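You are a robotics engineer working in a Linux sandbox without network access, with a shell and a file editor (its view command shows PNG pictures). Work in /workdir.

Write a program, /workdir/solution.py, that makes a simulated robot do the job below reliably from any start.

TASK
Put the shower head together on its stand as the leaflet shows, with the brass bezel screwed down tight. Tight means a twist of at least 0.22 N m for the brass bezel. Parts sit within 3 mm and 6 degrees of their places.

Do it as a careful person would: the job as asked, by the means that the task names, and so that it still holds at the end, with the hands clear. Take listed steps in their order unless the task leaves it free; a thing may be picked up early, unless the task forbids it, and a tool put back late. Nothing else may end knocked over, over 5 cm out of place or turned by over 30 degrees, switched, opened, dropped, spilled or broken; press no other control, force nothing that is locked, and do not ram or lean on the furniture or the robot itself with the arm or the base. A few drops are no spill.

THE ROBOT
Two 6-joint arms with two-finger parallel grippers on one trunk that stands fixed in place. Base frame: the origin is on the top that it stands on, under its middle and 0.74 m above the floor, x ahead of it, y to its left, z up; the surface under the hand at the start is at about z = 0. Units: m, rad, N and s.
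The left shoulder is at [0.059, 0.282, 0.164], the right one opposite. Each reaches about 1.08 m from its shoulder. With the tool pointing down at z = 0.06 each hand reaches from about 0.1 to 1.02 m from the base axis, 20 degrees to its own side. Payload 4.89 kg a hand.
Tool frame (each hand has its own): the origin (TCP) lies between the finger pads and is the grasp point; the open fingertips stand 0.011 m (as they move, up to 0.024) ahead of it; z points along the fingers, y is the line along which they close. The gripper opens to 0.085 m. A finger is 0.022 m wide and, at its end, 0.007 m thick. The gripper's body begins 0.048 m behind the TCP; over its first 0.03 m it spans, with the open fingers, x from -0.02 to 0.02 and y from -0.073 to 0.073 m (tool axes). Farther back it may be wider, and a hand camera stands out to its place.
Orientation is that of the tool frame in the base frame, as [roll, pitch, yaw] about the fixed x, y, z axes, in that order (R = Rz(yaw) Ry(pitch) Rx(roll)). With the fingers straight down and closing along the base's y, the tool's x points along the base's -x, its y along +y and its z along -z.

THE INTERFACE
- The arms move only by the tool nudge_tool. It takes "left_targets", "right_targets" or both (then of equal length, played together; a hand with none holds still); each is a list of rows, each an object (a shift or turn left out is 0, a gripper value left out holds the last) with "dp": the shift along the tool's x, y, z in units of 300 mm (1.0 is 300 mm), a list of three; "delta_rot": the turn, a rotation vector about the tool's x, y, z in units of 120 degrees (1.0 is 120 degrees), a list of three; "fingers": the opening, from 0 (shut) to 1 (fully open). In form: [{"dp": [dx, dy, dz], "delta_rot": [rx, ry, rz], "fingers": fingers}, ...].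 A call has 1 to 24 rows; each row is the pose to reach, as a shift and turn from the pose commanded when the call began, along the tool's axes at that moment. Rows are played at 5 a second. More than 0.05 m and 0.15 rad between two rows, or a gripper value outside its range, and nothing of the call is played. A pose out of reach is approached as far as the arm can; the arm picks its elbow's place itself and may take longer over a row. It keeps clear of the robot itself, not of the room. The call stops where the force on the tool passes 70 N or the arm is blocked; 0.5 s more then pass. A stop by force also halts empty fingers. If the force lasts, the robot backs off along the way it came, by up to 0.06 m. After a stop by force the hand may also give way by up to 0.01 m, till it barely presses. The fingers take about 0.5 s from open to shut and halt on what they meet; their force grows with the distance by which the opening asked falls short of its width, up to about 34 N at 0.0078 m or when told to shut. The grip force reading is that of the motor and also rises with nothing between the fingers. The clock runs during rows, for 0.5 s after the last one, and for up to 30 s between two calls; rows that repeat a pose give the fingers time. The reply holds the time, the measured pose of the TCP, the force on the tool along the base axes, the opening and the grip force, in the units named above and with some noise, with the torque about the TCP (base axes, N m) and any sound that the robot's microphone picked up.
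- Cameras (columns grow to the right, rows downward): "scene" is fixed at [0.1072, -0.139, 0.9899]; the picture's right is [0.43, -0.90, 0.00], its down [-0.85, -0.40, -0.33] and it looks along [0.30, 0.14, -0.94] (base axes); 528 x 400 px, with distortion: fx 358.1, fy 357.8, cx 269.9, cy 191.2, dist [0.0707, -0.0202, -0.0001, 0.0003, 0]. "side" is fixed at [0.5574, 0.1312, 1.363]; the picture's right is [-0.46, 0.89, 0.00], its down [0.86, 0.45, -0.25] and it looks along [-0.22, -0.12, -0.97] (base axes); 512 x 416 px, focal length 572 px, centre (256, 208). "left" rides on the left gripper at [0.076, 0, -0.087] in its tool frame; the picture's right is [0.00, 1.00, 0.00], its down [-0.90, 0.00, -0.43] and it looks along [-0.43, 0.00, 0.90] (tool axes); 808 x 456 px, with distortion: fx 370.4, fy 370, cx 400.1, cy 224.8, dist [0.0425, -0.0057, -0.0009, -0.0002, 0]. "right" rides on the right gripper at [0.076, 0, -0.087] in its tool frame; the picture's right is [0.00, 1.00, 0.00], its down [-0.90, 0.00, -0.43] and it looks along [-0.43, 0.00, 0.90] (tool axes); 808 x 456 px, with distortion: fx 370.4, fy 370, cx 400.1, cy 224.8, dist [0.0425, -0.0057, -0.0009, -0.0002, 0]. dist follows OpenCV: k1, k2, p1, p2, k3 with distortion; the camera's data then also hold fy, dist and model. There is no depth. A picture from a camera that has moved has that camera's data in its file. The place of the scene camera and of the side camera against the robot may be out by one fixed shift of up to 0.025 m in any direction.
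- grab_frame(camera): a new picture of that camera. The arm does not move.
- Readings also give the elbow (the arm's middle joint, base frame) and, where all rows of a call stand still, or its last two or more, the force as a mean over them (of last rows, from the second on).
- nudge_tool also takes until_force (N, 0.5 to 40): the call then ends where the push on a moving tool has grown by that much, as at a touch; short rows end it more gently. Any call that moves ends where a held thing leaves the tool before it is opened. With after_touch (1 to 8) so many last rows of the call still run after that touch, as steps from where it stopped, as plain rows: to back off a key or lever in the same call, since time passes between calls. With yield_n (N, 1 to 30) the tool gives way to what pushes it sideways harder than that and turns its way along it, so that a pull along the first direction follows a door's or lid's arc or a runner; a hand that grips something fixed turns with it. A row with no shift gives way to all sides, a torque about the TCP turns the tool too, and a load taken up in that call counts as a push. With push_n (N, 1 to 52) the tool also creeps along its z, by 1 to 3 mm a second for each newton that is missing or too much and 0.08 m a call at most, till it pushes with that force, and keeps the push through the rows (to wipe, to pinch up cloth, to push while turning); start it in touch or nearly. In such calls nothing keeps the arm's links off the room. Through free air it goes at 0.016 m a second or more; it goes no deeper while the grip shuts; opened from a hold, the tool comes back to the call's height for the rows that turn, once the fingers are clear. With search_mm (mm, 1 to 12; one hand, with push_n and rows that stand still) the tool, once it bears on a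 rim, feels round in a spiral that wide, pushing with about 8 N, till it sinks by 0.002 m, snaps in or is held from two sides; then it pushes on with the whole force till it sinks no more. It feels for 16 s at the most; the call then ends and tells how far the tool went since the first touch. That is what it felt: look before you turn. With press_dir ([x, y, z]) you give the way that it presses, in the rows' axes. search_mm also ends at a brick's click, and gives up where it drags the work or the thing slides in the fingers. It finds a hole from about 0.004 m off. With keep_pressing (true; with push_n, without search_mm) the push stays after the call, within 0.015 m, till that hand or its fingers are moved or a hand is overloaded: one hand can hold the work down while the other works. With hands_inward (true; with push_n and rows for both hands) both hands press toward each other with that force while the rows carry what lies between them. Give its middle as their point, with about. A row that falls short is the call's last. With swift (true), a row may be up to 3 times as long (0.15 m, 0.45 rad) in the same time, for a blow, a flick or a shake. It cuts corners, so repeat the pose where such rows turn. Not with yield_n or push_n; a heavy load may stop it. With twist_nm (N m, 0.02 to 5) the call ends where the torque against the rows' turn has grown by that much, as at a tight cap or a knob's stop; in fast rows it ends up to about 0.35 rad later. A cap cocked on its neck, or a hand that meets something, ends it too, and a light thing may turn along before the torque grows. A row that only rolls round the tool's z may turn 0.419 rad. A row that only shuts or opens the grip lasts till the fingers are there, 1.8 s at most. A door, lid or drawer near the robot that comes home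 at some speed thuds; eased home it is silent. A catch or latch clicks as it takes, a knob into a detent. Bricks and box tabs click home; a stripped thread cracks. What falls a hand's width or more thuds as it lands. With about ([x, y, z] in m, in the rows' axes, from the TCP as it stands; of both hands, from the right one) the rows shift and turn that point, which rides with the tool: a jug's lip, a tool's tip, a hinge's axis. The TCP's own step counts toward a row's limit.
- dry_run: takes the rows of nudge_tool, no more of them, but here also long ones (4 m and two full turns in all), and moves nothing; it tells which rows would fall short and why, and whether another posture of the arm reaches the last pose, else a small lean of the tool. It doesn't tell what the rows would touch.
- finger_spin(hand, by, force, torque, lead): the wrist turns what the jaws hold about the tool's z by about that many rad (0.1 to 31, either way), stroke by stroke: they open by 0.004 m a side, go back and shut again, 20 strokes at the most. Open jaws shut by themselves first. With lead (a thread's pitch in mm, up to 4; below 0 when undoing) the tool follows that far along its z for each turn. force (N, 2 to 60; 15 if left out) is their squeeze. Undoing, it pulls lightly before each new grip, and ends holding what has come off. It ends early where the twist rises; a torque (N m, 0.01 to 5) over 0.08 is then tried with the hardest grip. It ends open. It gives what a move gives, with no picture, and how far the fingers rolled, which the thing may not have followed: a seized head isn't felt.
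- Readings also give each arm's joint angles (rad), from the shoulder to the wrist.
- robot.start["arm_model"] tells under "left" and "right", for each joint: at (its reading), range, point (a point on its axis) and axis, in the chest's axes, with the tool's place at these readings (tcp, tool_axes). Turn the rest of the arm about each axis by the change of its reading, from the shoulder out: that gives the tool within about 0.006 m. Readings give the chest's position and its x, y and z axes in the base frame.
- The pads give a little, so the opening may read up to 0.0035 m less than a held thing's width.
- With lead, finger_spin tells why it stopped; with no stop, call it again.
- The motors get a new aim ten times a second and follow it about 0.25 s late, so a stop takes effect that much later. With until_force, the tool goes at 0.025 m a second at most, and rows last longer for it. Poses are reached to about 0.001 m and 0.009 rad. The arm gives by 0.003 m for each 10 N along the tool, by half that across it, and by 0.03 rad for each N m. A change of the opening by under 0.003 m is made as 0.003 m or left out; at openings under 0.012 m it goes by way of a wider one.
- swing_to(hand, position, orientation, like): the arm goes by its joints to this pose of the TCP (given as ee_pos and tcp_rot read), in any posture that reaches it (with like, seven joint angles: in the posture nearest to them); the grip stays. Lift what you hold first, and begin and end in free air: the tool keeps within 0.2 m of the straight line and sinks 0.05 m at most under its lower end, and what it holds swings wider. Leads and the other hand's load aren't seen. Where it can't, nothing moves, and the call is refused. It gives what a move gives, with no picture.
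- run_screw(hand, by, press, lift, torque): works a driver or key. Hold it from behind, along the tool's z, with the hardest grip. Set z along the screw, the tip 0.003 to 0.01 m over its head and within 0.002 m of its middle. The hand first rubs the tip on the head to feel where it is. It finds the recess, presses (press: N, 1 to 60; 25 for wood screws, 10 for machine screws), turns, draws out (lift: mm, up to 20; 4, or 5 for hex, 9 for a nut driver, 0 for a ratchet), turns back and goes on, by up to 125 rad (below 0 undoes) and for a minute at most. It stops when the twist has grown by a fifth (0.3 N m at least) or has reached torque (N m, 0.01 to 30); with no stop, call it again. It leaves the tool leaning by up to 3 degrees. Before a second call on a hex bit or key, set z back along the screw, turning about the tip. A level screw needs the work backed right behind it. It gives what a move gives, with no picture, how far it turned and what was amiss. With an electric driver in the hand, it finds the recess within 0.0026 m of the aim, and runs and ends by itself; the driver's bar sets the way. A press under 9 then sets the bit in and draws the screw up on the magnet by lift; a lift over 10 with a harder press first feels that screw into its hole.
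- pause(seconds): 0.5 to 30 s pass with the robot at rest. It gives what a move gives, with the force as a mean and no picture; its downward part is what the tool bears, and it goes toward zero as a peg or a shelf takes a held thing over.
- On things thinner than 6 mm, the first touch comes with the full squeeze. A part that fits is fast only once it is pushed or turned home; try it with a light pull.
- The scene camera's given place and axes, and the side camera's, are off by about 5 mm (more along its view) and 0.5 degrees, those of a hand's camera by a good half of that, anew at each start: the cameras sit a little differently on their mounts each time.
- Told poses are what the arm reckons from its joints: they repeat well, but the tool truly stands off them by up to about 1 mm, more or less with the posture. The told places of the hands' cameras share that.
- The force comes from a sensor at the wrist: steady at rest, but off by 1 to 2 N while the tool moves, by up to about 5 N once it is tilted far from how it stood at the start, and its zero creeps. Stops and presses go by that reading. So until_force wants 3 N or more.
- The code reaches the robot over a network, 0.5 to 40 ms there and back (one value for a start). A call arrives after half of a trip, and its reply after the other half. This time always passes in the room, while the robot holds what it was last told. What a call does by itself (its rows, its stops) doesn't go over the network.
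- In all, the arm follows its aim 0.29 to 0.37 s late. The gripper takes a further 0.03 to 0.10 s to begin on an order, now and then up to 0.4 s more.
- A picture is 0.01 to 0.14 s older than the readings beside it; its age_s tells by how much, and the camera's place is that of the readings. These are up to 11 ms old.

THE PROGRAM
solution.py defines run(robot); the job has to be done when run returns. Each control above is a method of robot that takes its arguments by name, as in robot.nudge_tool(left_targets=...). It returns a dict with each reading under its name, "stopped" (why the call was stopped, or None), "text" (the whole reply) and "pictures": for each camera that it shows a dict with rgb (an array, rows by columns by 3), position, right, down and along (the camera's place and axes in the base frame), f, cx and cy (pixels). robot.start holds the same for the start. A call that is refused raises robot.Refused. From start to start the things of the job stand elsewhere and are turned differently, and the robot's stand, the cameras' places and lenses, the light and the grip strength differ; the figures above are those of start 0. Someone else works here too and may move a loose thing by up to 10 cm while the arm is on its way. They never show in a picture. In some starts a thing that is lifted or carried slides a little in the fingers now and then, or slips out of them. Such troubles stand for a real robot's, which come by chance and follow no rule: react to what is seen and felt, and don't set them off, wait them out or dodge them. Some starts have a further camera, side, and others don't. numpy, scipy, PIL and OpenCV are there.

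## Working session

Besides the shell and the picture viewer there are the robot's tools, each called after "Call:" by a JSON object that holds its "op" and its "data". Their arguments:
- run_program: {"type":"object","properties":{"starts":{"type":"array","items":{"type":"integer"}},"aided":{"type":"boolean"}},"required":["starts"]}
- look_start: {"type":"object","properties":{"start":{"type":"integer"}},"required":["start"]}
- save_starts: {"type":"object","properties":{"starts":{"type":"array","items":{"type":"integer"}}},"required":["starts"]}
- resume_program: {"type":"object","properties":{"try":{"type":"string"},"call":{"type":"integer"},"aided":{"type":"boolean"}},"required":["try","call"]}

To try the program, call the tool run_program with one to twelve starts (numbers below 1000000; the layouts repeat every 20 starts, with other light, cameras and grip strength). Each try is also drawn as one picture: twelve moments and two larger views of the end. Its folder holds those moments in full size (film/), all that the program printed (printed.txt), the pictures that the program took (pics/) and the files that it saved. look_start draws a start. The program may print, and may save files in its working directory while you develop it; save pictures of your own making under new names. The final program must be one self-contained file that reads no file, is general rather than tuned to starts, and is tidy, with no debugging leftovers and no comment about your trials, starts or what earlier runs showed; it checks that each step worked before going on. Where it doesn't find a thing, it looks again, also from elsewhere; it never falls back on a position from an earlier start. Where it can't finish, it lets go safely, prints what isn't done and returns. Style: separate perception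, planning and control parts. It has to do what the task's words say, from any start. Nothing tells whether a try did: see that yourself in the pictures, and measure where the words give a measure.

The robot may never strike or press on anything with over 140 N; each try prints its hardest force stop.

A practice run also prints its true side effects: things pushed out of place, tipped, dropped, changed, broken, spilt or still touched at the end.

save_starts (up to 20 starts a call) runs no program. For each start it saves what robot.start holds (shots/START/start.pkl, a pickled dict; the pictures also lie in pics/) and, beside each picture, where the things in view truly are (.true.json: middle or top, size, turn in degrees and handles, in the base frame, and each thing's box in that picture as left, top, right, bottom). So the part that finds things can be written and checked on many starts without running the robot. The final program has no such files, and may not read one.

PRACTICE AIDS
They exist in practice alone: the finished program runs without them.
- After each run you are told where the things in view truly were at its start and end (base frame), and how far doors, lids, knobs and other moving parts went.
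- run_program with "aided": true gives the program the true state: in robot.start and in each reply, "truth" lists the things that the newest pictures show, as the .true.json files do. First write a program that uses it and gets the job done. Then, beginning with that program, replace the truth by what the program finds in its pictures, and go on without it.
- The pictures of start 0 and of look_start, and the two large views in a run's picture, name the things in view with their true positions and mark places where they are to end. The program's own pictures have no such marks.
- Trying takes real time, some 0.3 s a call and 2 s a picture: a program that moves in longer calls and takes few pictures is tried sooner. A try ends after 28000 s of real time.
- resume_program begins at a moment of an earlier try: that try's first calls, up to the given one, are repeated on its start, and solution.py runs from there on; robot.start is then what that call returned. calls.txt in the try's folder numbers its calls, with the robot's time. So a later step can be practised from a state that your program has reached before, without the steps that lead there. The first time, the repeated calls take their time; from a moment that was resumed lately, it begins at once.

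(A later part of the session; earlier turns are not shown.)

```bash
cd /workdir && cat src/d_control.py
```

```text
# ======================================================================================
# Control
# ======================================================================================

class Setback(Exception):
    """A step did not work out and may be tried again."""


class Hand:
    """One arm with its gripper and its camera."""

    def __init__(self, robot, side):
        self.robot, self.side = robot, side
        self.readings = dict(robot.start)
        self.mount = np.zeros(6)
        self.stand = None         # the stand's pose as this arm reckons it

    def read(self, name):
        return np.array(self.readings[f'{self.side}_{name}'])

    @property
    def tool(self):
        return self.read('ee_pos'), Rotation.from_euler('xyz', self.read('tcp_rot')).as_matrix()

    @property
    def opening(self):
        return float(self.read('opening'))

    @property
    def yaw(self):
        return yaw_and_tilt(self.tool[1])[0]

    @property
    def roll_room(self):
        """How far the wrist can still roll, forward and back, with the yaw short of half a turn."""
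        return np.clip(self.readings[f"{self.side} joints allow a turn about the tool's z of"],
                       self.yaw - 3.1, self.yaw + 3.1)

    @property
    def twist(self):
        """The torque with which a thing under the hand resists being screwed down."""
        return float(self.read('wrist_torque')[2])

    def holds(self, part):
        return abs(self.opening - part.width) < 0.003 and self.read('gripper_force') > 4

    def check_grip(self, part):
        if not self.holds(part):
            raise Setback('the fingers do not hold it')

    def look(self):
        picture = self.robot.grab_frame(camera=self.side)['pictures'][self.side]
        return View(picture, *self.tool, self.opening, self.mount)

    def rows_to(self, poses):
        tcp, axes = self.tool
        return [{'dp': ((place - tcp) @ axes / 0.3).tolist(),
                 'delta_rot': (Rotation.from_matrix(axes.T @ turned).as_rotvec() / np.radians(120)).tolist()}
                for place, turned in poses]

    def can_follow(self, poses):
        path = [step for start, end in zip([self.tool, *poses], poses) for step in between(start, end, 1.0, 1.5)]
        try:
            reply = self.robot.dry_run(**{f'{self.side}_targets': self.rows_to(path)})
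        except self.robot.Refused:
            return False
        return not reply.get(f'{self.side} hand would fall short')

    def play(self, rows, **options):
        """Play the rows; tells why they were stopped, or None."""
        try:
            self.readings.update(self.robot.nudge_tool(**{f'{self.side}_targets': rows}, **options))
        except self.robot.Refused as refusal:
            raise Setback(f'the {self.side} arm refused a move: {refusal}') from refusal
        return self.readings['stopped']

    def feel(self, tool, force=None, step=0.004, **options):
        """Go straight toward this pose; tells why the hand stopped before it, or None."""
        if force:
            options['until_force'] = force
        for _ in range(6):
            path = between(self.tool, tool, step)
            stopped = self.play(self.rows_to(path[:24]), **options)
            if stopped or len(path) <= 24:
                break
        return stopped

    def move(self, tool, step=0.046, force=None):
        stopped = self.feel(tool, force, step)
        if stopped or np.linalg.norm(self.tool[0] - tool[0]) > 0.006:
            raise Setback(f'the {self.side} hand did not get through: {stopped or "out of reach"}')

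    def shift(self, by, force=None, step=0.002):
        """Shift by this vector; with a force, tells whether something was touched on the way."""
        tcp, axes = self.tool
        return self.feel((tcp + by, axes), force, step) is not None

    def settle(self, tool):
        """Correct the small error that a move leaves."""
        for _ in range(5):
            tcp, axes = self.tool
            miss, twist = (tcp - tool[0]) @ axes, Rotation.from_matrix(axes.T @ tool[1]).as_rotvec()
            if np.linalg.norm(miss * [1, 1, 0.3]) < 0.45 * MM and np.linalg.norm(twist[:2]) < 0.008:
                break
            self.move((tcp + 0.7 * (tool[0] - tcp), tool[1]))

    def rise(self):
        if self.tool[0][2] < TRAVEL_Z - 0.01:
            self.move(at_travel_height(self.tool))

    def travel(self, tool):
        """Go to this pose, over the top of everything unless it is close by."""
        tcp, axes = self.tool
        if np.linalg.norm((tcp - tool[0])[:2]) > 0.015 or np.abs(axes - tool[1]).max() > 0.15:
            self.rise()
            if tool[0][2] < TRAVEL_Z - 0.03:
                self.move(at_travel_height(tool))
        self.move(tool)

    def park(self):
        parking = survey_poses(self.side)[0]
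        if np.linalg.norm(self.tool[0] - parking[0]) > 0.01:
            self.travel(parking)

    def grip(self, opening):
        return self.play([{'fingers': float(np.clip(opening / FULLY_OPEN, 0, 1))}])

    def roll(self, angle, step=0.41, **options):
        """Roll about the tool's z; tells how far the wrist went."""
        before = self.read('joint angles')[6]
        count = int(np.clip(np.ceil(abs(angle) / step), 1, 24))
        angle = np.clip(angle, -count * step, count * step)
        self.play([{'delta_rot': [0, 0, float(angle * k / count / np.radians(120))]} for k in range(1, count + 1)],
                  **options)
        return self.read('joint angles')[6] - before


class Job:
    """The steps of the leaflet, each with its check."""

    STEPS_PER_PART = 12
    GOAL_TWIST = 0.35       # well over the 0.22 N m asked for, too little to turn the stand

    def __init__(self, robot):
        self.hands = {side: Hand(robot, side) for side in ('left', 'right')}
        self.hand = None          # the one at work; the other one is parked
        self.layout = None
        self.mistakes = []        # sightings that a closer look did not bear out
        self.left_to_do = list(PARTS)

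    def use(self, side):
        for hand in self.hands.values():
            if hand.side != side:
                hand.park()
        self.hand = self.hands[side]
        return self.hand

    # ---- finding things

    def survey(self):
        """Lift the hands over the leaflet, and look from new places until mat and stand are seen."""
        for hand in self.hands.values():
            hand.move(raised(hand.tool, max(0.42 - hand.tool[0][2], 0)))
        views = []
        for poses in zip(*map(survey_poses, self.hands)):
            for hand, pose in zip(self.hands.values(), poses):
                hand.travel(pose)
                views.append(hand.look())
            limits = find_mat(views)
            stand = find_stand(views, *limits) if limits else None
            if stand is not None:
                return Layout(*limits, stand, {})
        raise Setback('the stand is nowhere to be seen')

    def views_round(self, stand, degrees):
        """Pictures of the stand from just above it, with the hand at these yaws."""
        views = []
        for yaw in np.radians(degrees):
            self.hand.travel(over(stand, TRAVEL_Z - 0.009, yaw))
            views.append(self.hand.look())
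        return views

    def begin(self):
        """Find the stand, and measure it with each hand; that also checks the cameras' mounts."""
        self.layout = self.survey()
        for side in self.hands:
            hand = self.use(side)
            hand.stand, hand.mount = calibrate(self.views_round(self.layout.stand, (-80, 0, 80)), self.layout.stand)
            self.layout.stand = hand.stand

    def check_stand(self):
        """Look at the stand from two sides and follow it if it has been shifted; tells the pictures."""
        hand, guess = self.hand, self.hand.stand
        for _ in range(3):
            views = self.views_round(guess, (60, -60))
            seen = measure(views, STAND_FOOT, guess, STAND_SPREAD)
            if seen.quality > 0.4:
                break
            guess = self.survey().stand
            self.use(hand.side)
        else:
            raise Setback('the stand is not clearly seen')
        shift = seen.pose - hand.stand
        if np.linalg.norm(shift[:2]) > 0.8 * MM:
            for other in self.hands.values():
                other.stand = other.stand + shift
            self.layout.stand = hand.stand
        return views

    def search(self, part):
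        """The rough pose of the part; the places of the other loose parts are noted on the way."""
        shapes = [other.shape for other in self.left_to_do]
        for hand in self.hands.values():
            hand.park()
        views = [hand.look() for hand in self.hands.values()]
        loose = self.layout.loose = find_parts(views, shapes, self.layout, self.mistakes)
        for lookout in lookouts(self.layout):
            if part.shape in loose:
                break
            hand = self.use(self.layout.sides_for(lookout[0])[0])
            if hand.can_follow([lookout]):
                hand.travel(lookout)
                loose.update(find_parts([hand.look()], shapes, self.layout, self.mistakes))
        if part.shape not in loose:
            self.mistakes.clear()
            raise Setback('it is nowhere to be seen')
        return loose[part.shape]

    # ---- taking a part

    def choose_grasp(self, part, pose, doubt):
        """Pick the hand; tells its grasp, and the yaw with which it can put the part on."""
        grasps = ranked_grasps(self.layout, part, pose) or ranked_grasps(self.layout, part, pose, doubt)
        for side in self.layout.sides_for(pose):
            hand = self.use(side)
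            up = [at_travel_height(hand.tool)]
            for grasp in grasps:
                grip = grasp.tool(part, pose)
                yaws = sorted({grasp.yaw, 0.0, 0.8, -0.8, 1.6, -1.6}, key=lambda yaw: abs(yaw - grasp.yaw))
                ways = [up + carry_way(grip, Hold.of(pose, grip), hand.stand, yaw) for yaw in yaws]
                if hand.can_follow(ways[0][:4]):
                    for yaw, way in zip(yaws, ways):
                        if hand.can_follow(way):
                            return grasp, yaw
        raise Setback('no hand can get at it')

    def approach(self, part, pose):
        """Look at the part from above its grip until it stays put and the grasp suits it."""
        for doubt in (0.012, 0, 0, 0):
            grasp, place_yaw = self.choose_grasp(part, pose, doubt)
            self.hand.travel(raised(grasp.tool(part, pose), LOOK_BACK))
            view = self.hand.look()
            seen = recognise(view, part.shape, pose, [(STAND, self.hand.stand)])
            if seen is None:
                self.mistakes.append((part.shape, pose))
                raise Setback('it is no longer where it was seen')
            if np.linalg.norm(seen[3:5]) < 0.04:
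                seen[3:5] = 0
            change, pose = seen - pose, seen
            steady = np.linalg.norm(change[:3]) < 0.006 and np.linalg.norm(change[3:5]) < 0.09
            if steady and grasp in ranked_grasps(self.layout, part, pose):
                return pose, view, grasp, place_yaw
        raise Setback('its place is not clear')

    def take(self, part, pose, view, grasp):
        """Grip the part; tells how it should sit in the hand."""
        hand, grip = self.hand, grasp.tool(part, pose)
        hand.grip(grasp.opening)
        if grasp.leaning:
            pose = self.straddle_ring(pose, view, grasp)
        elif part.shape is RING:
            hand.move(backed(grip, 0.008), step=0.02)
            hand.settle(backed(grip, 0.008))
            hand.feel(backed(grip, -0.003), force=3, step=0.7 * MM)
        else:
            hand.move(backed(grip, 0.022))
            hand.move(grip, step=0.004, force=6)
        hand.grip(part.width - 0.008)
        hand.check_grip(part)
        return Hold.of(pose, hand.tool)

    def straddle_ring(self, ring, view, grasp):
        """Feel the inner finger onto the holder's boss and slide it to the boss's edge.

        Tells where the ring will be once the fingers have shut on its wall.
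        """
        hand = self.hand
        guess = pose_at((*ring[:2], MAT_Z))
        holder = self.layout.holder = measure([view], HOLDER, guess, (0.0015, 0.0015, 0.0002, 0, 0, 0)).pose
        edge, axes = leaning_hold(grasp.side, BOSS_TOP, hand.opening).tool(holder, grasp.yaw)
        lengthwise, across, along = (axes * [1, grasp.side, 1]).T
        out, offset = unit(across * [1, 1, 0]), ring[:3] - holder[:3]
        edge += (offset @ lengthwise) * lengthwise
        start = edge + (0.4 * (offset @ out) - 1.5 * MM) * across - 8 * MM * along, axes
        hand.move(start, step=0.02)
        hand.settle(start)
        if not hand.shift(15 * MM * along, force=3, step=0.63 * MM):
            raise Setback('the finger did not meet the holder')
        edge += along * (hand.tool[0] - edge)[2] / along[2] - 0.3 * MM * across
        hand.move((edge - 0.6 * MM * along, axes), step=MM)
        hand.move((edge + 0.6 * MM * along, axes), step=MM)
        return pose_at(holder[:3] + (offset @ lengthwise) * lengthwise + 2 * MM * out + HOLDER_SEAT * UP)

    # ---- putting a part on

    def carry(self, part, hold, yaw):
        """Bring the part over the stand; tells how it sits in the hand there."""
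        hand = self.hand
        hand.move(at_travel_height(hand.tool), step=0.03)
        hand.move(hold.tool(pose_at((*hand.stand[:2], 0.15)), yaw), step=0.03)
        hand.check_grip(part)
        view = hand.look()
        seen = measure([view], part.shape, hold.pose(hand.tool), HELD_SPREAD)
        if seen.quality < 0.6:
            wider = measure([view], part.shape, hold.pose(hand.tool), LOOSE_SPREAD)
            seen = wider if wider.quality > seen.quality + 0.1 else seen
        if seen.quality < 0.35:
            raise Setback('it is not to be seen in the hand')
        if measure([view], STAND, hand.stand, STAND_SPREAD, [(part.shape, seen.pose)]).quality < 0.3:
            raise Setback('the stand is no longer under it')
        return Hold.of(seen.pose, hand.tool)

    def lower(self, part, hold, yaw):
        """Lower the part on the stand's axis until it rests; tells the height of its foot."""
        hand, light = self.hand, part.shape is RING
        entry_z = 0.133 if part.shape in (RING, BEZEL) else 0.122
        above = hold.tool(pose_at((*hand.stand[:2], entry_z)), yaw)
        hand.move(above, step=0.01)
        hand.settle(above)
        hand.shift((part.seat_z - entry_z - 0.004) * UP, force=3 if light else 4, step=MM if light else 2 * MM)
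        hand.check_grip(part)
        return hold.pose(hand.tool)[2]

    def release(self, part):
        self.hand.shift(MM * UP)
        self.hand.grip(part.width + 0.007)
        self.hand.shift(0.035 * UP, step=0.01)

    def set_down(self, part, hold, yaw):
        """Lower the part until it is on its seat, or well round or in the head, and let it go."""
        for _ in range(3):
            hold = self.carry(part, hold, yaw)
            if self.lower(part, hold, yaw) < part.release_z:
                return self.release(part)
        raise Setback('it does not go down to its seat')

    def fetch(self, part):
        """Take the part from the table to the stand; if it will not go on, lay it down again."""
        pose, view, grasp, place_yaw = self.approach(part, self.search(part))
        hold, hand = self.take(part, pose, view, grasp), self.hand
        clear = hand.tool[0] + 0.008 * UP + self.layout.way_out(part.shape, pose), hand.tool[1]
        try:
            hand.move(clear, step=0.003)
            self.set_down(part, hold, place_yaw)
        except Setback:
            if hand.holds(part):
                hand.travel(raised(clear, 0.015))
                hand.shift(-0.025 * UP, force=4)
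                self.release(part)
            raise

    # ---- on the stand

    def height_on_stand(self, part):
        """The height of the part's foot on the stand, or None if it is not there.

        The outer parts are measured in a picture, the inner ones by a touch on their top.
        """
        hand, views = self.hand, self.check_stand()
        if part.shape in (RING, BEZEL):
            return find_on_stand(views, part.shape, hand.stand, part.seat_z)
        top = part.seat_z + part.shape.height + tip_ahead(0)
        hand.travel(over(hand.stand, top + 0.025, hand.yaw))
        hand.grip(0)
        touched = hand.shift((top - 0.004 - hand.tool[0][2]) * UP, force=4, step=1.3 * MM)
        above_seat = hand.tool[0][2] - top
        hand.shift(0.03 * UP, step=0.01)
        hand.grip(FULLY_OPEN)
        return part.seat_z + above_seat if touched and above_seat > -1.5 * MM else None

    def centre(self, part):
        """Shut the fingers loosely round a part that lies askew on the stand, from several sides."""
        hand, width = self.hand, 2 * part.shape.radius + MM
        tips = part.seat_z + 0.004 if part.shape is RING else RIM_TOP + 0.002
        for yaw in np.radians((-45, 45, 0)):
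            around = over(hand.stand, tips + tip_ahead(width), yaw)
            hand.travel(raised(around, 0.025))
            hand.move(around, step=0.004, force=6)
            hand.grip(width)
            hand.grip(FULLY_OPEN)

    def press_ring(self, seat_z):
        """Press the ring past the nozzle plate's flange with the fingertips, at one place after another."""
        hand, width = self.hand, 2 * NOZZLE.radius + 3 * MM
        for yaw in np.radians((90, 45, 0, -45)):
            above = over(hand.stand, HEAD_TOP + 0.003 + tip_ahead(width), yaw)
            hand.travel(raised(above, 0.01))
            hand.grip(width)
            hand.move(above)
            hand.settle(above)
            hand.shift((seat_z + RING.height - HEAD_TOP - 0.003) * UP, force=6, step=1.1 * MM)

    def regrip_bezel(self, z, squeeze):
        """Let go of the bezel, whose foot is at this height, roll back and grip it again."""
        hand, bezel = self.hand, PARTS[-1]
        hand.grip(bezel.width + 0.01)
        hand.roll(hand.roll_room[1] + 0.2)
        hand.settle(over(hand.stand, z + bezel.grip_height + tip_ahead(bezel.width), hand.yaw))
        hand.grip(bezel.width - squeeze)
        hand.check_grip(bezel)

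    def screw_down(self, z):
        """Turn the bezel down from this height, in long strokes as far as it surely runs free, and tighten it."""
        hand, bezel = self.hand, PARTS[-1]
        z, doubt = (bezel.seat_z, 0.2 * MM) if z > bezel.seat_z - MM else (z, 1.5 * MM)
        around = over(hand.stand, z + bezel.grip_height + tip_ahead(bezel.width), hand.yaw)
        hand.travel(raised(around, 0.02))
        hand.move(around, step=0.004, force=6)
        while (free := (z - TIGHT_Z - doubt) / THREAD_RISE) > 0.1:
            if not hand.holds(bezel) or hand.roll_room[0] < 1.3:
                self.regrip_bezel(z, squeeze=0.004)
            z -= THREAD_RISE * hand.roll(min(hand.roll_room[0] - 0.1, free), push_n=4, twist_nm=0.3)
            if hand.readings['stopped']:
                break
        self.tighten(2 * doubt / THREAD_RISE + 2 * np.pi)

    def tighten(self, most):
        """Turn the bezel on in small steps, by this angle at the most, and let go as soon as it is tight."""
        hand, bezel, step = self.hand, PARTS[-1], np.radians(7)
        if hand.holds(bezel):
            hand.grip(bezel.width - 0.008)
        for count in range(int(most / step)):
            if not hand.holds(bezel) or hand.roll_room[0] < (0.3 if count else 1.6):
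                self.regrip_bezel(TIGHT_Z, squeeze=0.008)
            hand.roll(step * np.interp(hand.twist, (0.1, self.GOAL_TWIST), (1.0, 0.6)))
            twist = hand.twist
            if twist > self.GOAL_TWIST:
                hand.grip(bezel.width + 0.01)
                hand.shift(0.035 * UP, step=0.01)
                return print(f'The bezel took a twist of {twist:.2f} N m.')
        raise Setback('it does not get tight')

    # ---- the whole job

    def let_go(self):
        """Open the working hand and take it up out of the way."""
        if self.hand and self.hand.opening < FULLY_OPEN - 0.003:
            self.hand.grip(self.hand.opening + 0.008)
            self.hand.rise()
            self.hand.grip(FULLY_OPEN)

    def inspect(self, part):
        """Get the hand clear, and tell the height of the part's foot on the stand, or None."""
        for _ in range(3):
            try:
                self.let_go()
                return self.height_on_stand(part)
            except Setback as setback:
                print(f'Checking the {part.shape.name}: {setback}')
        raise Setback(f'the {part.shape.name} could not be checked')

    def fit(self, part):
        """Do what the part's state calls for and check it, until the part is in its place."""
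        z, loose = None, part.shape is BEZEL
        home_z = TIGHT_Z if loose else part.seat_z
        for _ in range(self.STEPS_PER_PART):
            try:
                if z is None:
                    self.fetch(part)
                elif z > part.seat_z + part.leeway:
                    self.centre(part)
                    if part.shape is RING:
                        self.press_ring(part.seat_z)
                else:
                    self.screw_down(z)
                    loose = False
            except Setback as setback:
                print(f'{part.shape.name}: {setback}')
            z = self.inspect(part)
            if z is not None and z < home_z + part.leeway and not loose:
                return
        raise Setback(f'the {part.shape.name} could not be fitted')

    def check_seal(self):
        """Make sure that the ring still lies under the tight bezel."""
        if not all(ring_shows(view, self.hand.stand) for view in self.check_stand()):
            self.left_to_do += [part for part in PARTS if part.shape is RING]
            raise Setback('the ring has been squeezed out from under the bezel')

    def withdraw(self):
        for step in (self.let_go, *(hand.park for hand in self.hands.values())):
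            try:
                step()
            except Setback as setback:
                print(setback)


def run(robot):
    job = Job(robot)
    try:
        job.begin()
        while job.left_to_do:
            job.fit(job.left_to_do[0])
            print(f'The {job.left_to_do.pop(0).shape.name} is in its place.')
        job.check_seal()
    except Setback as setback:
        print(f'Stopped: {setback}. Not done:', ', '.join(part.shape.name for part in job.left_to_do))
    finally:
        job.withdraw()
```

```bash
cd /workdir && cat dev/t19.py && cat dev/build.sh && cat dev/shim.py && ls && ls -d tries/* 2>/dev/null | tail -30
```

```text
import glob,re,collections,numpy as np
D=collections.defaultdict(list)
for r in sorted(glob.glob('runs/04[3-9]*')+glob.glob('runs/050*')+glob.glob('runs/060*')):
    for l in open(r+'/printed.txt'):
        m=re.match(r'EVT (lowered|stand) (\w+ \w+) ([\d.]+)',l)
        if m: D[m.group(1),m.group(2)].append((float(m.group(3)),r[-12:]))
        m=re.match(r'EVT take (\w+ \w+) (\w+) \[\s*(\S+)\s+(\S+)\s+(\S+)\s*\]',l)
        if m: D['take',m.group(1)].append((float(m.group(5)),r[-12:]))
for k in sorted(D):
    v=np.array([x for x,_ in D[k]]); print(k,len(v),np.percentile(v,[0,2,10,50,90,98,100]).round(1))
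    if k[0]!='take': print('     top',sorted(D[k])[-6:])
#!/bin/bash
cd /workdir; cat src/[a-d]_*.py > solution.py
for x in "$@"; do cat dev/$x.py >> solution.py; done
python3 -c "import ast;ast.parse(open('solution.py').read())" && wc -l solution.py


# ---- development shim
import pickle as _pk, sys as _sys, time as _time
np.set_printoptions(precision=4, suppress=True, linewidth=220)
_N = [0]; _T0 = _time.time(); _LAST = {}
def _caller(n=2):
    f = _sys._getframe(n); names = []
    while f and len(names) < 3:
        if not f.f_code.co_name.startswith(('<', '_')): names.append(f.f_code.co_name)
        f = f.f_back
    return names
def _look(self):
    reply = self.robot.grab_frame(camera=self.side); picture = reply['pictures'][self.side]; _N[0] += 1
    d = dict(picture); rgb = d.pop('rgb'); name = 'v%03d_%s' % (_N[0], _caller()[0]); _LAST['truth'] = reply.get('truth')
    d.update(tcp=self.tool[0], R=self.tool[1], truth=reply.get('truth'), opening=self.opening, side=self.side, mount=self.mount, stand=self.stand, png=cv2.imencode('.png', rgb[..., ::-1])[1])
    _pk.dump(d, open(name + '.pkl', 'wb')); _LAST['name'] = name
    print('  look', name, self.side, 't=%.0f real=%.0f' % (self.readings['clock'], _time.time() - _T0))
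    return View(picture, *self.tool, self.opening, self.mount)
Hand.look = _look
_measure = measure
def _count():
    _LAST['k'] = _LAST.get('k', 0) + 1; return _LAST['k']
def measure(views, shape, guess, spread, others=()):
    s = _measure(views, shape, guess, spread, others)
    if _caller()[0] != 'calibrate':
        t = [(t['centre'], t['foot_top_z'], t['tilt']) for t in _LAST.get('truth') or [] if t['name'] == shape.name]
        print('  measure', _caller()[0], shape.name, 'q=%.2f' % s.quality, s.pose[:3], 'tilt', np.degrees(s.pose[3:5]).round(1), 'vs guess', ((s.pose - guess)[:3] * 1e3).round(1), 'truth', t)
        _pk.dump(dict(view=_LAST['name'], n=len(views), shape=shape.name, guess=guess, pose=s.pose, q=s.quality, caller=_caller()[0]), open('m_%s_%s_%d.pkl' % (_LAST['name'], shape.name[:3], _count()), 'wb'))
    return s
_play = Hand.play
def _logged(self, rows, **options):
    stopped = _play(self, rows, **options); r = self.readings
    notes = [l[:260] for l in r['text'].split('\n') if l and not l.startswith(('left_', 'right_', 'chest', 'clock', 'head')) and 'joints allow' not in l]
    print('    %.1f %s %s n=%d %s p=%s yaw=%.0f F=%s Tz=%.2f w=%.1f %s' % (r['clock'], self.side[0], '<'.join(_caller()), len(rows), options or '', (self.tool[0] * 1e3).round(1), np.degrees(yaw_and_tilt(self.tool[1])[0]), self.read('wrist_force'), self.read('wrist_torque')[2], self.opening * 1e3, notes or ''))
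    return stopped
Hand.play = _logged
def _truth(hand, name):
    return [(t['centre'], t['foot_top_z'], t['tilt'], t['yaw']) for t in hand.readings.get('truth') or [] if t['name'] == name]
_hos = Job.height_on_stand
def _height(self, part):
    z = _hos(self, part); print('EVT stand', part.shape.name, z and round(z * 1e3, 1), _truth(self.hand, part.shape.name)); return z
Job.height_on_stand = _height
_low = Job.lower
def _lower(self, part, hold, yaw):
    z = _low(self, part, hold, yaw); print('EVT lowered', part.shape.name, round(z * 1e3, 1)); return z
Job.lower = _lower
_take = Job.take
def _taking(self, part, pose, view, grasp):
    hand = self.hand
    print('EVT take', part.shape.name, hand.side, (pose[:3] * 1e3).round(1), np.degrees(pose[3:5]).round(0), 'yaw %.0f' % np.degrees(grasp.yaw), grasp.side, grasp.leaning, [(t['centre'], t['foot_top_z'], t['tilt']) for t in _LAST.get('truth') or [] if t['name'] == part.shape.name])
    return _take(self, part, pose, view, grasp)
Job.take = _taking
_search = Job.search
def _searching(self, part):
    pose = _search(self, part); print('EVT found', part.shape.name, (pose[:3] * 1e3).round(0), [(t['centre'], t['foot_top_z'], t['tilt']) for t in _LAST.get('truth') or [] if t['name'] == part.shape.name]); return pose
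Job.search = _searching
_run = run
def run(robot):
    try:
        _run(robot)
    except Exception:
        import traceback; traceback.print_exc(file=_sys.stdout)
    print('\n' * 3000)
dev
pics
runs
shots
solution.py
src
start0
```

```bash
cd /workdir && python3 dev/t19.py | cut -c1-220; ls runs | tail -20; ls runs/077_start252; tail -40 runs/077_start252/calls.txt | cut -c1-260
```

```text
('lowered', 'brass bezel') 58 [111.5 111.6 111.8 112.2 116.3 125.5 127.2]
     top [(119.5, '044_start173'), (121.1, '044_start172'), (124.0, '044_start172'), (125.1, '044_start172'), (125.6, '044_start172'), (127.2, '044_start172')]
('lowered', 'filter screen') 39 [94.6 94.8 95.1 95.4 95.8 95.9 95.9]
     top [(95.7, '050_start215'), (95.8, '047_start211'), (95.8, '050_start230'), (95.9, '050_start216'), (95.9, '060_start245'), (95.9, '060_start247')]
('lowered', 'nozzle plate') 52 [109.9 110.1 110.5 110.7 111.  111.2 111.4]
     top [(111.0, '060_start240'), (111.0, '060_start245'), (111.0, '060_start250'), (111.1, '047_start204'), (111.2, '044_start173'), (111.4, '046_start186')]
('lowered', 'sealing ring') 54 [115.  115.7 120.7 122.9 128.1 128.4 128.5]
     top [(128.2, '044_start173'), (128.2, '044_start173'), (128.2, '046_start181'), (128.3, '044_start173'), (128.4, '044_start173'), (128.5, '046_start187')]
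('lowered', 'swirl insert') 41 [ 96.6  97.2  98.8 100.1 101.  112.8 113.8]
     top [(100.7, '060_start250'), (101.0, '047_start204'), (101.0, '060_start242'), (101.3, '047_start211'), (112.5, '050_start212'), (113.8, '044_start176')]
('stand', 'brass bezel') 103 [ 94.7 105.1 105.5 106.8 112.1 112.5 112.5]
     top [(112.2, '060_start250'), (112.3, '047_start205'), (112.3, '060_start248'), (112.5, '046_start187'), (112.5, '047_start211'), (112.5, '050_start217')]
('stand', 'filter screen') 39 [94.7 95.1 95.4 95.6 96.  96.2 96.5]
     top [(95.9, '060_start251'), (96.0, '060_start248'), (96.0, '060_start249'), (96.1, '047_start203'), (96.1, '060_start244'), (96.5, '060_start243')]
('stand', 'nozzle plate') 52 [109.8 110.  110.2 110.6 110.9 111.3 111.5]
     top [(110.9, '060_start250'), (111.0, '046_start185'), (111.0, '046_start190'), (111.0, '060_start251'), (111.3, '060_start244'), (111.5, '060_start243')]
('stand', 'sealing ring') 75 [100.7 100.8 101.2 102.4 111.4 111.9 112.2]
     top [(111.4, '050_start230'), (111.5, '044_start173'), (111.6, '050_start214'), (111.6, '050_start218'), (112.1, '047_start211'), (112.2, '060_start244')]
('stand', 'swirl insert') 38 [ 98.9  99.   99.4  99.7 100.1 109.7 127.8]
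     top [(100.0, '060_start248'), (100.1, '047_start201'), (100.2, '050_start230'), (100.5, '060_start243'), (103.3, '044_start172'), (127.8, '044_start172')]
('take', 'brass bezel') 74 [  8.9   9.2   9.6  10.1  10.5  21.9 299.1]
('take', 'filter screen') 54 [  7.1   9.    9.2   9.7  10.  282.8 302.7]
('take', 'nozzle plate') 70 [  8.7   9.1   9.4   9.6  10.  190.3 301.4]
('take', 'sealing ring') 78 [ 9.5  9.7 16.9 18.5 19.1 19.7 27.8]
('take', 'swirl insert') 55 [  8.9   9.    9.3   9.7  10.2 278.3 300.9]
074_start147
074_start148
074_start149
074_start150
074_start151
075_start148
076_start137
077_start252
077_start253
077_start254
077_start255
077_start256
077_start257
077_start258
077_start259
077_start260
077_start261
077_start262
077_start263
078_start253
calls.txt
film
film.png
pics
printed.txt
solution.py
204 283.9 s nudge_tool
205 284.8 s nudge_tool
206 286.1 s nudge_tool
207 289.7 s nudge_tool
208 290.8 s nudge_tool
209 294.1 s nudge_tool
210 295.0 s nudge_tool
211 296.1 s nudge_tool
212 299.7 s nudge_tool
213 301.2 s nudge_tool
214 304.5 s nudge_tool
215 305.4 s nudge_tool
216 306.2 s nudge_tool
217 307.1 s nudge_tool
218 308.0 s nudge_tool
219 308.9 s nudge_tool
220 310.0 s nudge_tool
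221 312.3 s nudge_tool
222 313.8 s nudge_tool
223 314.7 s nudge_tool
224 315.6 s nudge_tool
225 316.4 s nudge_tool
226 317.3 s nudge_tool
227 318.3 s nudge_tool
228 319.2 s nudge_tool
229 320.3 s nudge_tool
230 321.8 s nudge_tool
231 323.2 s nudge_tool
232 324.3 s nudge_tool
233 325.2 s nudge_tool
234 326.5 s nudge_tool
235 330.0 s nudge_tool
236 330.0 s grab_frame
237 333.9 s nudge_tool
238 333.9 s grab_frame
239 338.5 s nudge_tool
240 338.5 s grab_frame
241 342.4 s nudge_tool
242 342.5 s grab_frame
243 345.6 s nudge_tool
```

```bash
cd /workdir && cat dev/x11.py dev/var.sh dev/x15.py dev/x16.py; grep -l finger_spin runs/*/solution.py | head -20; cat runs/077_start252/printed.txt | head -30
```

```text
class Blown(Exception): pass
def run(robot):
    import time
    np.set_printoptions(precision=2, suppress=True, linewidth=220)
    H = Hand(robot, 'right'); t0 = time.time()
    def T(k): return next((t for t in H.readings.get('truth') or [] if t['name'][:4] == k), None)
    home = {k: T(k) for k in ('seal', 'bras')}
    def show(tag):
        print(tag, '%.1f' % H.readings['clock'], 'yaw %.1f' % np.degrees(H.yaw), 'z %.1f' % (H.tool[0][2] * 1e3), H.read('wrist_force'), H.read('wrist_torque'), 'w %.1f' % (H.opening * 1e3), 'b', T('bras') and T('bras')['yaw'], 'real %.0f' % (time.time() - t0), flush=True); check()
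    def check():
        if 'stops so far' in H.readings['text'] or any(T(k) and home[k] and (np.linalg.norm(np.subtract(T(k)['centre'], home[k]['centre'])) > 0.0025 or T(k)['tilt'] > 2) for k in home):
            print('EVENT at %.1f' % H.readings['clock'], [(T(k)['centre'], T(k)['tilt'], T(k)['yaw']) for k in ('seal', 'bras', 'nozz') if T(k)]); raise Blown
    def linger(n, rows=8, **options):
        out = []
        try:
            for _ in range(n):
                H.play([{}] * rows, **options); out.append(np.r_[H.read('wrist_force'), H.read('wrist_torque')]); check()
        finally:
            print('linger', len(out), 'mean', np.mean(out, 0), 'sd', np.std(out, 0), 'Tz', np.array(out)[:, 5])
        show('after')
    def deg(a, step=0.031, **o):
        H.roll(np.radians(a), step=step, **o); show('roll %g' % a)
    try:
        show('start'); exec(VARIANT, {**globals(), **locals()}); H.grip(0.069); show('g')
    except Blown: pass
#!/bin/bash
cd /workdir; dev/build.sh x11 >/dev/null; python3 - "$1" >> solution.py <<'P'
import sys; print('VARIANT =', repr(sys.argv[1].replace('\\n','\n')))
P

class Blown(Exception): pass
def run(robot):
    import time, traceback, sys
    np.set_printoptions(precision=2, suppress=True, linewidth=220)
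    job = Job(robot); t0 = time.time(); log = []; state = {}
    def T(k): return None if job.hand is None else next((t for t in job.hand.readings.get('truth') or [] if t['name'][:4] == k), None)
    play = Hand.play
    def checked(self, rows, **options):
        stopped = play(self, rows, **options); ring, bez = T('seal'), T('bras')
        if 'tag' in state and ring and bez:
            log.append('%s h%.1f b%s w%.1f T%.2f F%s dt%.1f n%d %s %s' % (state['tag'], np.degrees(self.yaw), bez['yaw'], self.opening * 1e3, self.twist, self.read('wrist_force'), self.readings['clock'] - state.get('clock', 0), len(rows), options, (stopped or '')[:60])); state['clock'] = self.readings['clock']
            if abs(ring['centre'][2] - 0.104) > 0.0015 or np.linalg.norm(np.subtract(ring['centre'], bez['centre'])[:2]) > 0.0035 or 'stops so far' in self.readings['text']:
                print('EVT EVENT', state['tag'], ring['centre'], ring['tilt'], bez['centre'], [l for l in self.readings['text'].split('\n') if 'stops so far' in l]); print('\n'.join(log[-6:])); raise Blown
        return stopped
    Hand.play = checked; screw = Job.screw_down
    def screwing(self, z):
        state['tag'] = 'first'; state['b0'] = T('bras')['yaw']; screw(self, z); raise StopIteration
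    Job.screw_down = screwing
    try:
        try:
            job.begin(); del job.left_to_do[:2]
            while job.left_to_do: job.fit(job.left_to_do[0]); job.left_to_do.pop(0)
        except StopIteration: pass
        H = job.hand; tight = T('bras')['yaw']
        print('\n'.join(log[-7:-2])); print('EVT begin b0', state['b0'], 'tight', tight, 'real %.0f' % (time.time() - t0), flush=True)
        def regrip(yaw, tip, squeeze):
            pose = over(H.stand, tip + tip_ahead(0.059), yaw); H.move(pose); H.move(pose); H.grip(0.059 - squeeze)
        def behind(): return (T('bras')['yaw'] - tight + 60) % 360 - 60
        for i in range(LOOPS):
            state['tag'] = 'undo'; regrip(np.radians(-20 + 7 * i), 0.111, 0.008); H.roll(-0.6 - 0.05 * i, step=0.2); H.grip(0.069)
            state['tag'] = 'again'; regrip(np.radians(40 + 5 * i), 0.1115, 0.004); n = len(log); job.tighten(3)
            print('CYC', i, 'end %+.0f' % behind(), ' '.join(l.split()[3] + l.split()[4] for l in log[n:-2]), flush=True)
    except Blown: pass
    except Exception: traceback.print_exc(file=sys.stdout)
    print('\n' * 3000)
LOOPS = 4

Job.STEPS_PER_PART = 1
_begin = Job.begin
def _b(self):
    _begin(self)
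    for h in self.hands.values(): print('EVT cal', h.side, h.stand * 1e3, h.mount * 1e3)
Job.begin = _b
runs/019_start8/solution.py
runs/020_start8/solution.py
runs/022_start8/solution.py
runs/023_start8/solution.py
runs/024_start8/solution.py
The filter screen is in its place.
The swirl insert is in its place.
The nozzle plate is in its place.
The sealing ring is in its place.
The bezel took a twist of 0.48 N m.
The brass bezel is in its place.
Stopped: the ring has been squeezed out from under the bezel. Not done: sealing ring
```

View /workdir/runs/077_start252/film.png

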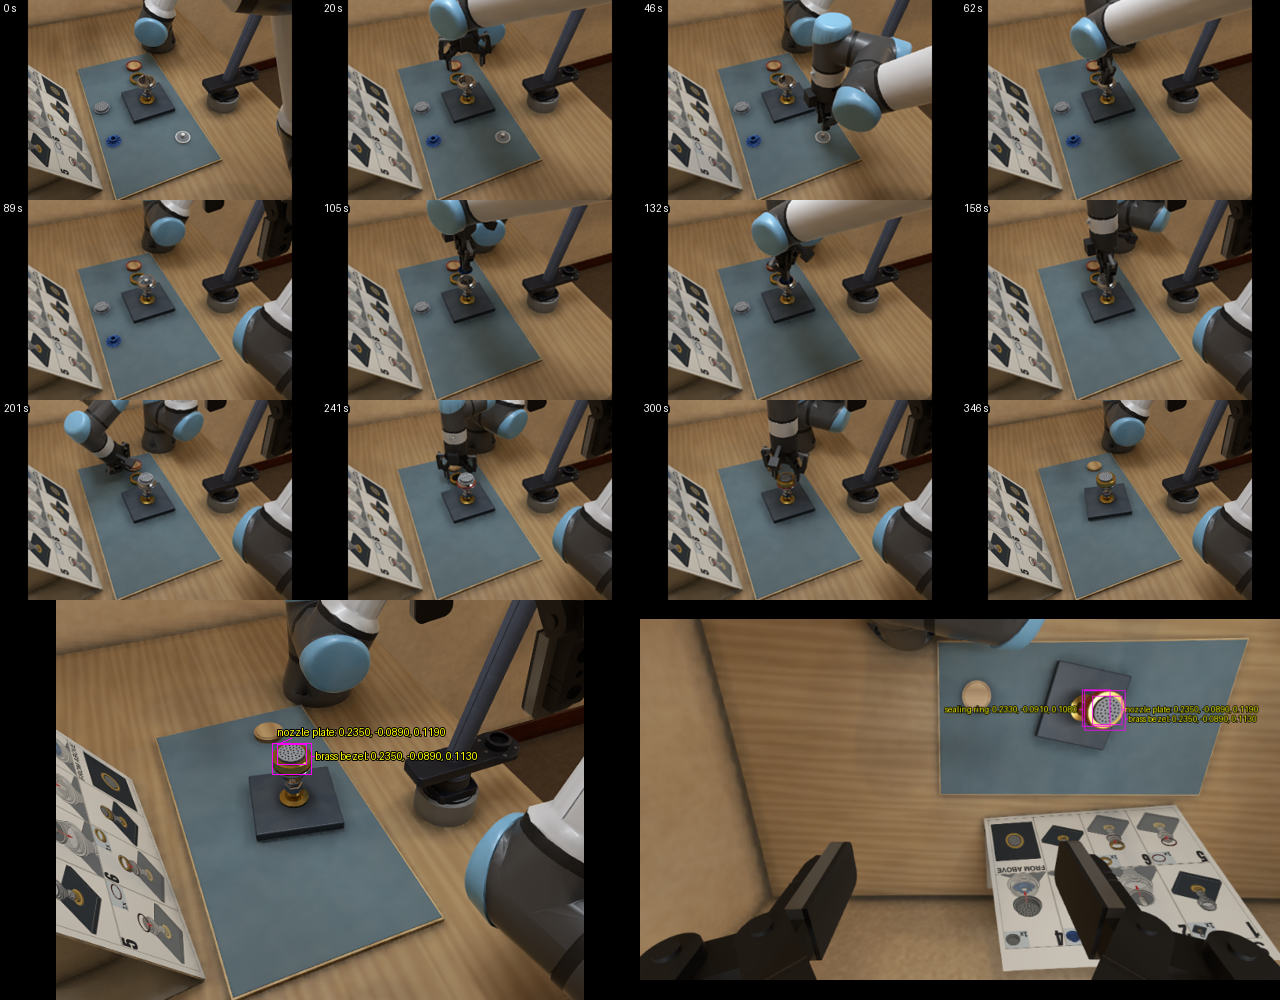

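```bash
cd /workdir && for r in runs/0[5-7]*; do c=$(grep -c '^CYC' $r/printed.txt); e=$(grep -c 'EVENT' $r/printed.txt); b=$(grep -c '^EVT begin' $r/printed.txt); [ $((c+e+b)) -gt 0 ] && echo "$r begin=$b cyc=$c ev=$e"; done | awk '{print}' | column -c 200; grep -h -A7 'EVT EVENT' runs/07*/printed.txt | cut -c1-220 | head -60
```

```text
EVT EVENT undo [0.325, 0.023, 0.104] 1 [0.334, 0.016, 0.113] []
first h-71.1 b-102.0 w69.5 T-0.01 F[ 0.  -0.4 -0.3] dt1.1 n1 {} 
first h-71.1 b-102.0 w69.5 T-0.01 F[ 0.2 -0.5 -0.8] dt1.5 n4 {} 
undo h-0.2 b-102.0 w69.5 T0.02 F[-0.4 -0.2  0.4] dt2.5 n9 {} 
undo h0.2 b-102.0 w69.5 T0.02 F[-0.2 -0.2 -0.1] dt0.9 n1 {} 
undo h-0.2 b-102.0 w58.5 T-0.22 F[ 1.7 -3.7  0.8] dt1.7 n1 {} 
undo h39.5 b-107.0 w58.5 T-0.37 F[-2.9  1.6  0.6] dt1.5 n4 {} 
bash: column: command not found
```

```bash
cd /workdir && for r in runs/0[5-7]*; do c=$(grep -c '^CYC' $r/printed.txt); e=$(grep -c 'EVENT' $r/printed.txt); b=$(grep -c '^EVT begin' $r/printed.txt); [ $((c+e+b)) -gt 0 ] && echo -n "${r#runs/}:b$b,c$c,e$e  "; done; echo; for r in runs/07[34]*; do echo $r; grep -h -E '^(CYC|EVT begin)' $r/printed.txt | cut -c1-170; done | head -80
```

```text
053_start120:b1,c17,e0  053_start121:b1,c17,e0  053_start122:b1,c17,e0  053_start123:b1,c17,e0  053_start124:b1,c19,e0  053_start125:b1,c18,e0  053_start126:b1,c16,e0  053_start127:b1,c13,e0  053_start128:b1,c14,e0  053_start129:b1,c16,e0  053_start130:b1,c18,e0  053_start131:b1,c17,e0  058_start124:b0,c0,e1  062_start132:b1,c2,e1  062_start133:b1,c30,e0  062_start134:b1,c35,e0  062_start135:b1,c10,e1  062_start136:b1,c32,e0  062_start137:b0,c0,e1  062_start138:b1,c2,e1  062_start139:b1,c34,e0  062_start140:b1,c34,e0  062_start141:b1,c31,e0  062_start142:b1,c33,e0  062_start143:b1,c31,e0  065_start137:b0,c0,e1  068_start137:b0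,c0,e1  074_start124:b1,c0,e0  074_start125:b1,c0,e0  074_start132:b1,c0,e0  074_start135:b1,c0,e0  074_start137:b1,c0,e0  074_start138:b1,c0,e0  074_start146:b1,c0,e0  074_start147:b1,c0,e1  074_start148:b1,c0,e0  074_start149:b1,c0,e0  074_start150:b1,c0,e0  074_start151:b1,c0,e0  
runs/073_start137
runs/074_start124
EVT begin b0 123.0 tight 117.0 real 415
runs/074_start125
EVT begin b0 99.0 tight 92.0 real 409
runs/074_start132
EVT begin b0 -74.0 tight -80.0 real 407
runs/074_start135
EVT begin b0 78.0 tight 72.0 real 524
runs/074_start137
EVT begin b0 176.0 tight 169.0 real 449
runs/074_start138
EVT begin b0 75.0 tight 68.0 real 439
runs/074_start146
EVT begin b0 161.0 tight 155.0 real 590
runs/074_start147
EVT begin b0 -98.0 tight -102.0 real 425
runs/074_start148
EVT begin b0 12.0 tight 2.0 real 577
runs/074_start149
EVT begin b0 179.0 tight 174.0 real 517
runs/074_start150
EVT begin b0 -14.0 tight -21.0 real 414
runs/074_start151
EVT begin b0 -89.0 tight -96.0 real 427
```

```bash
cd /workdir && awk '/^class Blown/{p=1} p' runs/053_start120/solution.py | cut -c1-240; grep -h -E '^(CYC|EVT begin)' runs/053_start120/printed.txt | cut -c1-200 | head -8; echo ------; awk '/^class Blown/{p=1} p' runs/062_start132/solution.py | cut -c1-240; for s in 132 135 137 138; do grep -h -A7 'EVT EVENT' runs/062_start$s/printed.txt | cut -c1-200; done
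```

```text
class Blown(Exception): pass
def run(robot):
    import time, traceback, sys
    np.set_printoptions(precision=2, suppress=True, linewidth=220)
    job = Job(robot); t0 = time.time()
    try:
        job.begin(); del job.left_to_do[:2]
        while job.left_to_do: job.fit(job.left_to_do[0]); job.left_to_do.pop(0)
    except Setback as s:
        print('EVT setup failed', s); return
    H = job.hand; rng = np.random.default_rng(int(abs(H.stand[0] * 1e8)) % 100000); state = {'ring': True}
    def T(k): return next((t for t in H.readings.get('truth') or [] if t['name'][:4] == k), None)
    H.readings.update(robot.grab_frame(camera=H.side)); home = np.array(T('bras')['centre'])
    def check(tag):
        ring, bez = T('seal'), T('bras')
        if state['ring'] and ring and ring['centre'][2] < 0.09: state['ring'] = False; print('EVT RINGFELL', tag, 'w %.1f' % (H.opening * 1e3), flush=True)
        if 'stops so far' in H.readings['text'] or (bez and np.linalg.norm(bez['centre'] - home) > 0.008): print('EVT BLOWN', tag, 'w %.1f' % (H.opening * 1e3), [l for l in H.readings['text'].split('\n') if 'stops so far' in l]); raise Blow
    print('EVT begin', T('seal'), 'real %.0f' % (time.time() - t0))
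    try:
        for i in range(40):
            if time.time() - t0 > 2400: break
            name, tip, squeeze = VARIANTS[rng.integers(len(VARIANTS))]
            def regrip(tag):
                pose = over(H.stand, tip + tip_ahead(0.059), rng.uniform(-1, 1)); H.move(pose); H.settle(pose); H.grip(0.059 - squeeze); check(name + ' ' + tag)
            H.grip(0.069); regrip('grip-tight'); y0 = T('bras')['yaw']
            for _ in range(3):
                H.roll(-np.radians(24), step=0.1); check(name + ' undo')
                if (T('bras')['yaw'] - y0) % 360 > 12: break
            H.grip(0.069); check(name + ' open-loose'); y1 = T('bras')['yaw']; regrip('grip-loose'); w = H.opening; c0 = H.readings['clock']
            for _ in range(3):
                H.roll(0.6, step=0.025, twist_nm=0.25); check(name + ' S')
                if H.readings['stopped']: break
            y2 = T('bras')['yaw']; tw = []
            for _ in range(4):
                H.roll(np.radians(2.5)); check(name + ' T'); tw.append(H.twist)
                if H.twist > 0.35: break
            ts = []
            for _ in range(4):
                H.play([{}] * 3); check(name + ' linger'); ts.append(H.read('wrist_torque'))
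            w2 = H.opening; H.grip(0.069); check(name + ' open')
            print('CYC', i, name, 'yaws', y0, y1, y2, T('bras')['yaw'], 'w %.1f %.1f' % (w * 1e3, w2 * 1e3), 'T', tw, 'linger', np.mean(ts, 0)[2].round(2), 'sd', np.std(ts, 0), 'ring', T('seal') and T('seal')['centre'], 'real %.0f' % (time.
    except Blown: pass
    except Exception: traceback.print_exc(file=sys.stdout)
    print('\n' * 3000)
VARIANTS = [('base', 0.1115, 0.004), ('high', 0.116, 0.004), ('hard', 0.110, 0.008)]
EVT begin {'name': 'sealing ring', 'centre': [0.335, -0.035, 0.104], 'size': [0.059, 0.059, 0.004], 'yaw': -100.0, 'tilt': 0, 'foot_top_z': [0.102, 0.106]} real 487
CYC 0 hard yaws -93.0 -69.0 -91.0 -93.0 w 59.6 59.6 T [0.37] linger 0.05 sd [0.19 0.23 0.05] ring [0.335, -0.035, 0.104] real 594
CYC 1 high yaws -93.0 -72.0 -87.0 -87.0 w 54.8 54.8 T [0.01, -0.03, 0.0, -0.04] linger -0.04 sd [0.02 0.02 0.  ] ring [0.335, -0.035, 0.104] real 728
CYC 2 hard yaws -87.0 -63.0 -91.0 -93.0 w 59.6 59.6 T [0.43] linger 0.14 sd [0.33 0.21 0.17] ring [0.335, -0.035, 0.104] real 831
CYC 3 base yaws -93.0 -74.0 -93.0 -93.0 w 58.8 58.4 T [0.52] linger 0.18 sd [0.21 0.11 0.08] ring [0.335, -0.035, 0.104] real 930
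CYC 4 base yaws -93.0 -70.0 -91.0 -93.0 w 58.8 58.8 T [0.51] linger 0.2 sd [0.15 0.06 0.08] ring [0.335, -0.035, 0.104] real 1014
CYC 5 high yaws -93.0 -69.0 -88.0 -93.0 w 59.2 58.8 T [0.21, 0.32, 0.48] linger 0.28 sd [0.19 0.09 0.03] ring [0.335, -0.035, 0.104] real 1116
CYC 6 hard yaws -93.0 -74.0 -90.0 -92.0 w 59.6 59.2 T [0.27, 0.37] linger -0.08 sd [0.03 0.03 0.13] ring [0.335, -0.035, 0.104] real 1222
------
class Blown(Exception): pass
def run(robot):
    import time, traceback, sys
    np.set_printoptions(precision=2, suppress=True, linewidth=220)
    job = Job(robot); t0 = time.time(); log = []; state = {}
    def T(k): return None if job.hand is None else next((t for t in job.hand.readings.get('truth') or [] if t['name'][:4] == k), None)
    play = Hand.play
    def checked(self, rows, **options):
        stopped = play(self, rows, **options); ring, bez = T('seal'), T('bras')
        if 'tag' in state and ring and bez:
            log.append('%s h%.1f b%s w%.1f T%.2f F%s dt%.1f' % (state['tag'], np.degrees(self.yaw), bez['yaw'], self.opening * 1e3, self.twist, self.read('wrist_force'), self.readings['clock'] - state.get('clock', 0))); state['clock'] = sel
            if abs(ring['centre'][2] - 0.104) > 0.0015 or np.linalg.norm(np.subtract(ring['centre'], bez['centre'])[:2]) > 0.0035 or 'stops so far' in self.readings['text']:
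                print('EVT EVENT', state['tag'], ring['centre'], ring['tilt'], bez['centre'], [l for l in self.readings['text'].split('\n') if 'stops so far' in l]); print('\n'.join(log[-6:])); raise Blown
        return stopped
    Hand.play = checked; screw = Job.screw_down
    def screwing(self, z):
        state['tag'] = 'first'; print('EVT ring', T('seal')); screw(self, z); raise StopIteration
    Job.screw_down = screwing
    try:
        try:
            job.begin(); del job.left_to_do[:2]
            while job.left_to_do: job.fit(job.left_to_do[0]); job.left_to_do.pop(0)
        except StopIteration: pass
        H = job.hand; rng = np.random.default_rng(int(abs(H.stand[0] * 1e8)) % 100000); tight = T('bras')['yaw']
        print('EVT begin', T('seal'), tight, 'real %.0f' % (time.time() - t0))
        def regrip(yaw, tip, squeeze):
            pose = over(H.stand, tip + tip_ahead(0.059), yaw); H.move(pose); H.move(pose); H.grip(0.059 - squeeze)
        def behind(): return (T('bras')['yaw'] - tight + 60) % 360 - 60
        for i in range(60):
            if time.time() - t0 > LIMIT: break
            name = list(WAYS)[rng.integers(len(WAYS))]; state['tag'] = 'undo'
            regrip(np.radians(rng.uniform(-110, -88)), 0.111, 0.008); H.roll(-0.4, step=0.1); H.roll(-3.0); H.grip(0.069)
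            if behind() < 100: print('EVT stuck', behind()); continue
            state['tag'] = name + '-free'; regrip(H.yaw + rng.uniform(-0.2, 0.2), 0.1125, WAYS[name][0])
            H.roll(np.radians(behind() - 16 - rng.uniform(0, 7)), push_n=4); state['tag'] = name; n = len(log)
            WAYS[name][1](H); state['tag'] = name + '-open'; H.grip(0.069)
            print('CYC', i, name, 'end %+.0f' % behind(), ' '.join(l.split()[3] + l.split()[4] for l in log[n:-1]), T('seal')['centre'], T('seal')['yaw'], 'real %.0f' % (time.time() - t0), flush=True)
    except Blown: pass
    except Exception: traceback.print_exc(file=sys.stdout)
    print('\n' * 3000)
def _steps(H):
    felt = 0
    for _ in range(16):
        H.roll(np.radians(3 if H.twist > 0.13 else 7), step=0.031); felt += H.twist > 0.33
        if felt == 2: break
def _quick(H):
    for _ in range(8):
        H.roll(np.radians(4), step=0.07)
        if H.twist > 0.11: break
    H.roll(np.radians(9), step=0.16)
def _gentle(H):
    for _ in range(16):
        H.roll(np.radians(1.2 if H.twist > 0.1 else 4), step=0.031)
        if H.twist > 0.26: break
WAYS = {'steps': (0.004, _steps), 'quick': (0.004, _quick), 'gentle': (0.004, _gentle), 'hard': (0.008, _quick)}
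LIMIT = 3000
EVT EVENT quick [0.242, -0.088, 0.092] 15 [0.235, -0.086, 0.113] []
quick-free h84.0 b118.0 w58.3 T-0.04 F[ 1.8 -0.2 -0.4] dt1.5
quick-free h-96.3 b-62.0 w58.3 T0.02 F[-0.8 -0.4  1.8] dt2.5
quick h-100.2 b-66.0 w58.3 T0.01 F[-1.4 -0.7  2.8] dt0.8
quick h-104.2 b-70.0 w58.3 T-0.01 F[ 0.1 -0.3  2.8] dt0.9
quick h-108.1 b-74.0 w58.3 T0.20 F[-0.1 -0.3  3. ] dt0.9
quick h-116.3 b-79.0 w59.2 T0.53 F[ 0.5 -0.7  1.5] dt0.9

EVT EVENT hard [0.286, 0.06, 0.104] 0 [0.287, 0.06, 0.113] ['stops so far: 1, the hardest at 898 N']
hard-free h96.8 b-88.0 w59.2 T-0.03 F[ 1.7  0.9 -0.8] dt1.7
hard-free h-83.8 b91.0 w59.2 T-0.03 F[ 0.   0.9 -0.2] dt2.5
hard h-87.8 b87.0 w59.2 T0.04 F[-2.7 -0.9  4.8] dt0.9
hard h-91.8 b83.0 w59.2 T0.00 F[ 0.5 -0.8  3.7] dt0.8
hard h-95.6 b79.0 w59.2 T0.02 F[0.4 1.  0.4] dt0.9
hard h-98.6 b142.0 w49.7 T-0.01 F[-0.8 -0.7 -1. ] dt1.3

EVT EVENT first [0.205, 0.008, 0.135] 27 [0.213, -0.007, 0.131] ['stops so far: 1, the hardest at 3183 N']
first h-9.5 b-168.0 w59.5 T-0.03 F[1.4 1.  3.6] dt1.4
first h-16.3 b-175.0 w59.5 T0.00 F[2.1 1.9 3.5] dt1.5
first h-23.5 b177.0 w59.5 T0.03 F[2.9 1.8 2. ] dt1.4
first h-30.3 b171.0 w59.5 T0.17 F[2.7 2.6 3.1] dt1.4
first h-33.0 b168.0 w59.5 T0.29 F[2.7 3.  1.8] dt1.0
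first h-32.4 b38.0 w59.5 T-0.14 F[-2.4  1.3  1.1] dt1.1

EVT EVENT undo [0.337, 0.064, 0.08] 60 [0.335, 0.065, 0.113] []
gentle h-94.8 b74.0 w58.5 T0.28 F[-0.5  2.7  2. ] dt0.8
gentle-open h-95.3 b74.0 w69.0 T-0.01 F[-0.2  0.  -1.1] dt1.1
undo h-104.9 b74.0 w69.0 T0.00 F[ 0.1  0.3 -0.7] dt1.1
undo h-104.4 b74.0 w69.0 T-0.01 F[-0.3 -0.1 -0.8] dt0.8
undo h-104.4 b74.0 w59.7 T0.28 F[-3.7 -2.2  2.4] dt1.8
undo h-81.9 b87.0 w58.5 T-0.02 F[-4.3  1.3  0.6] dt1.4
```

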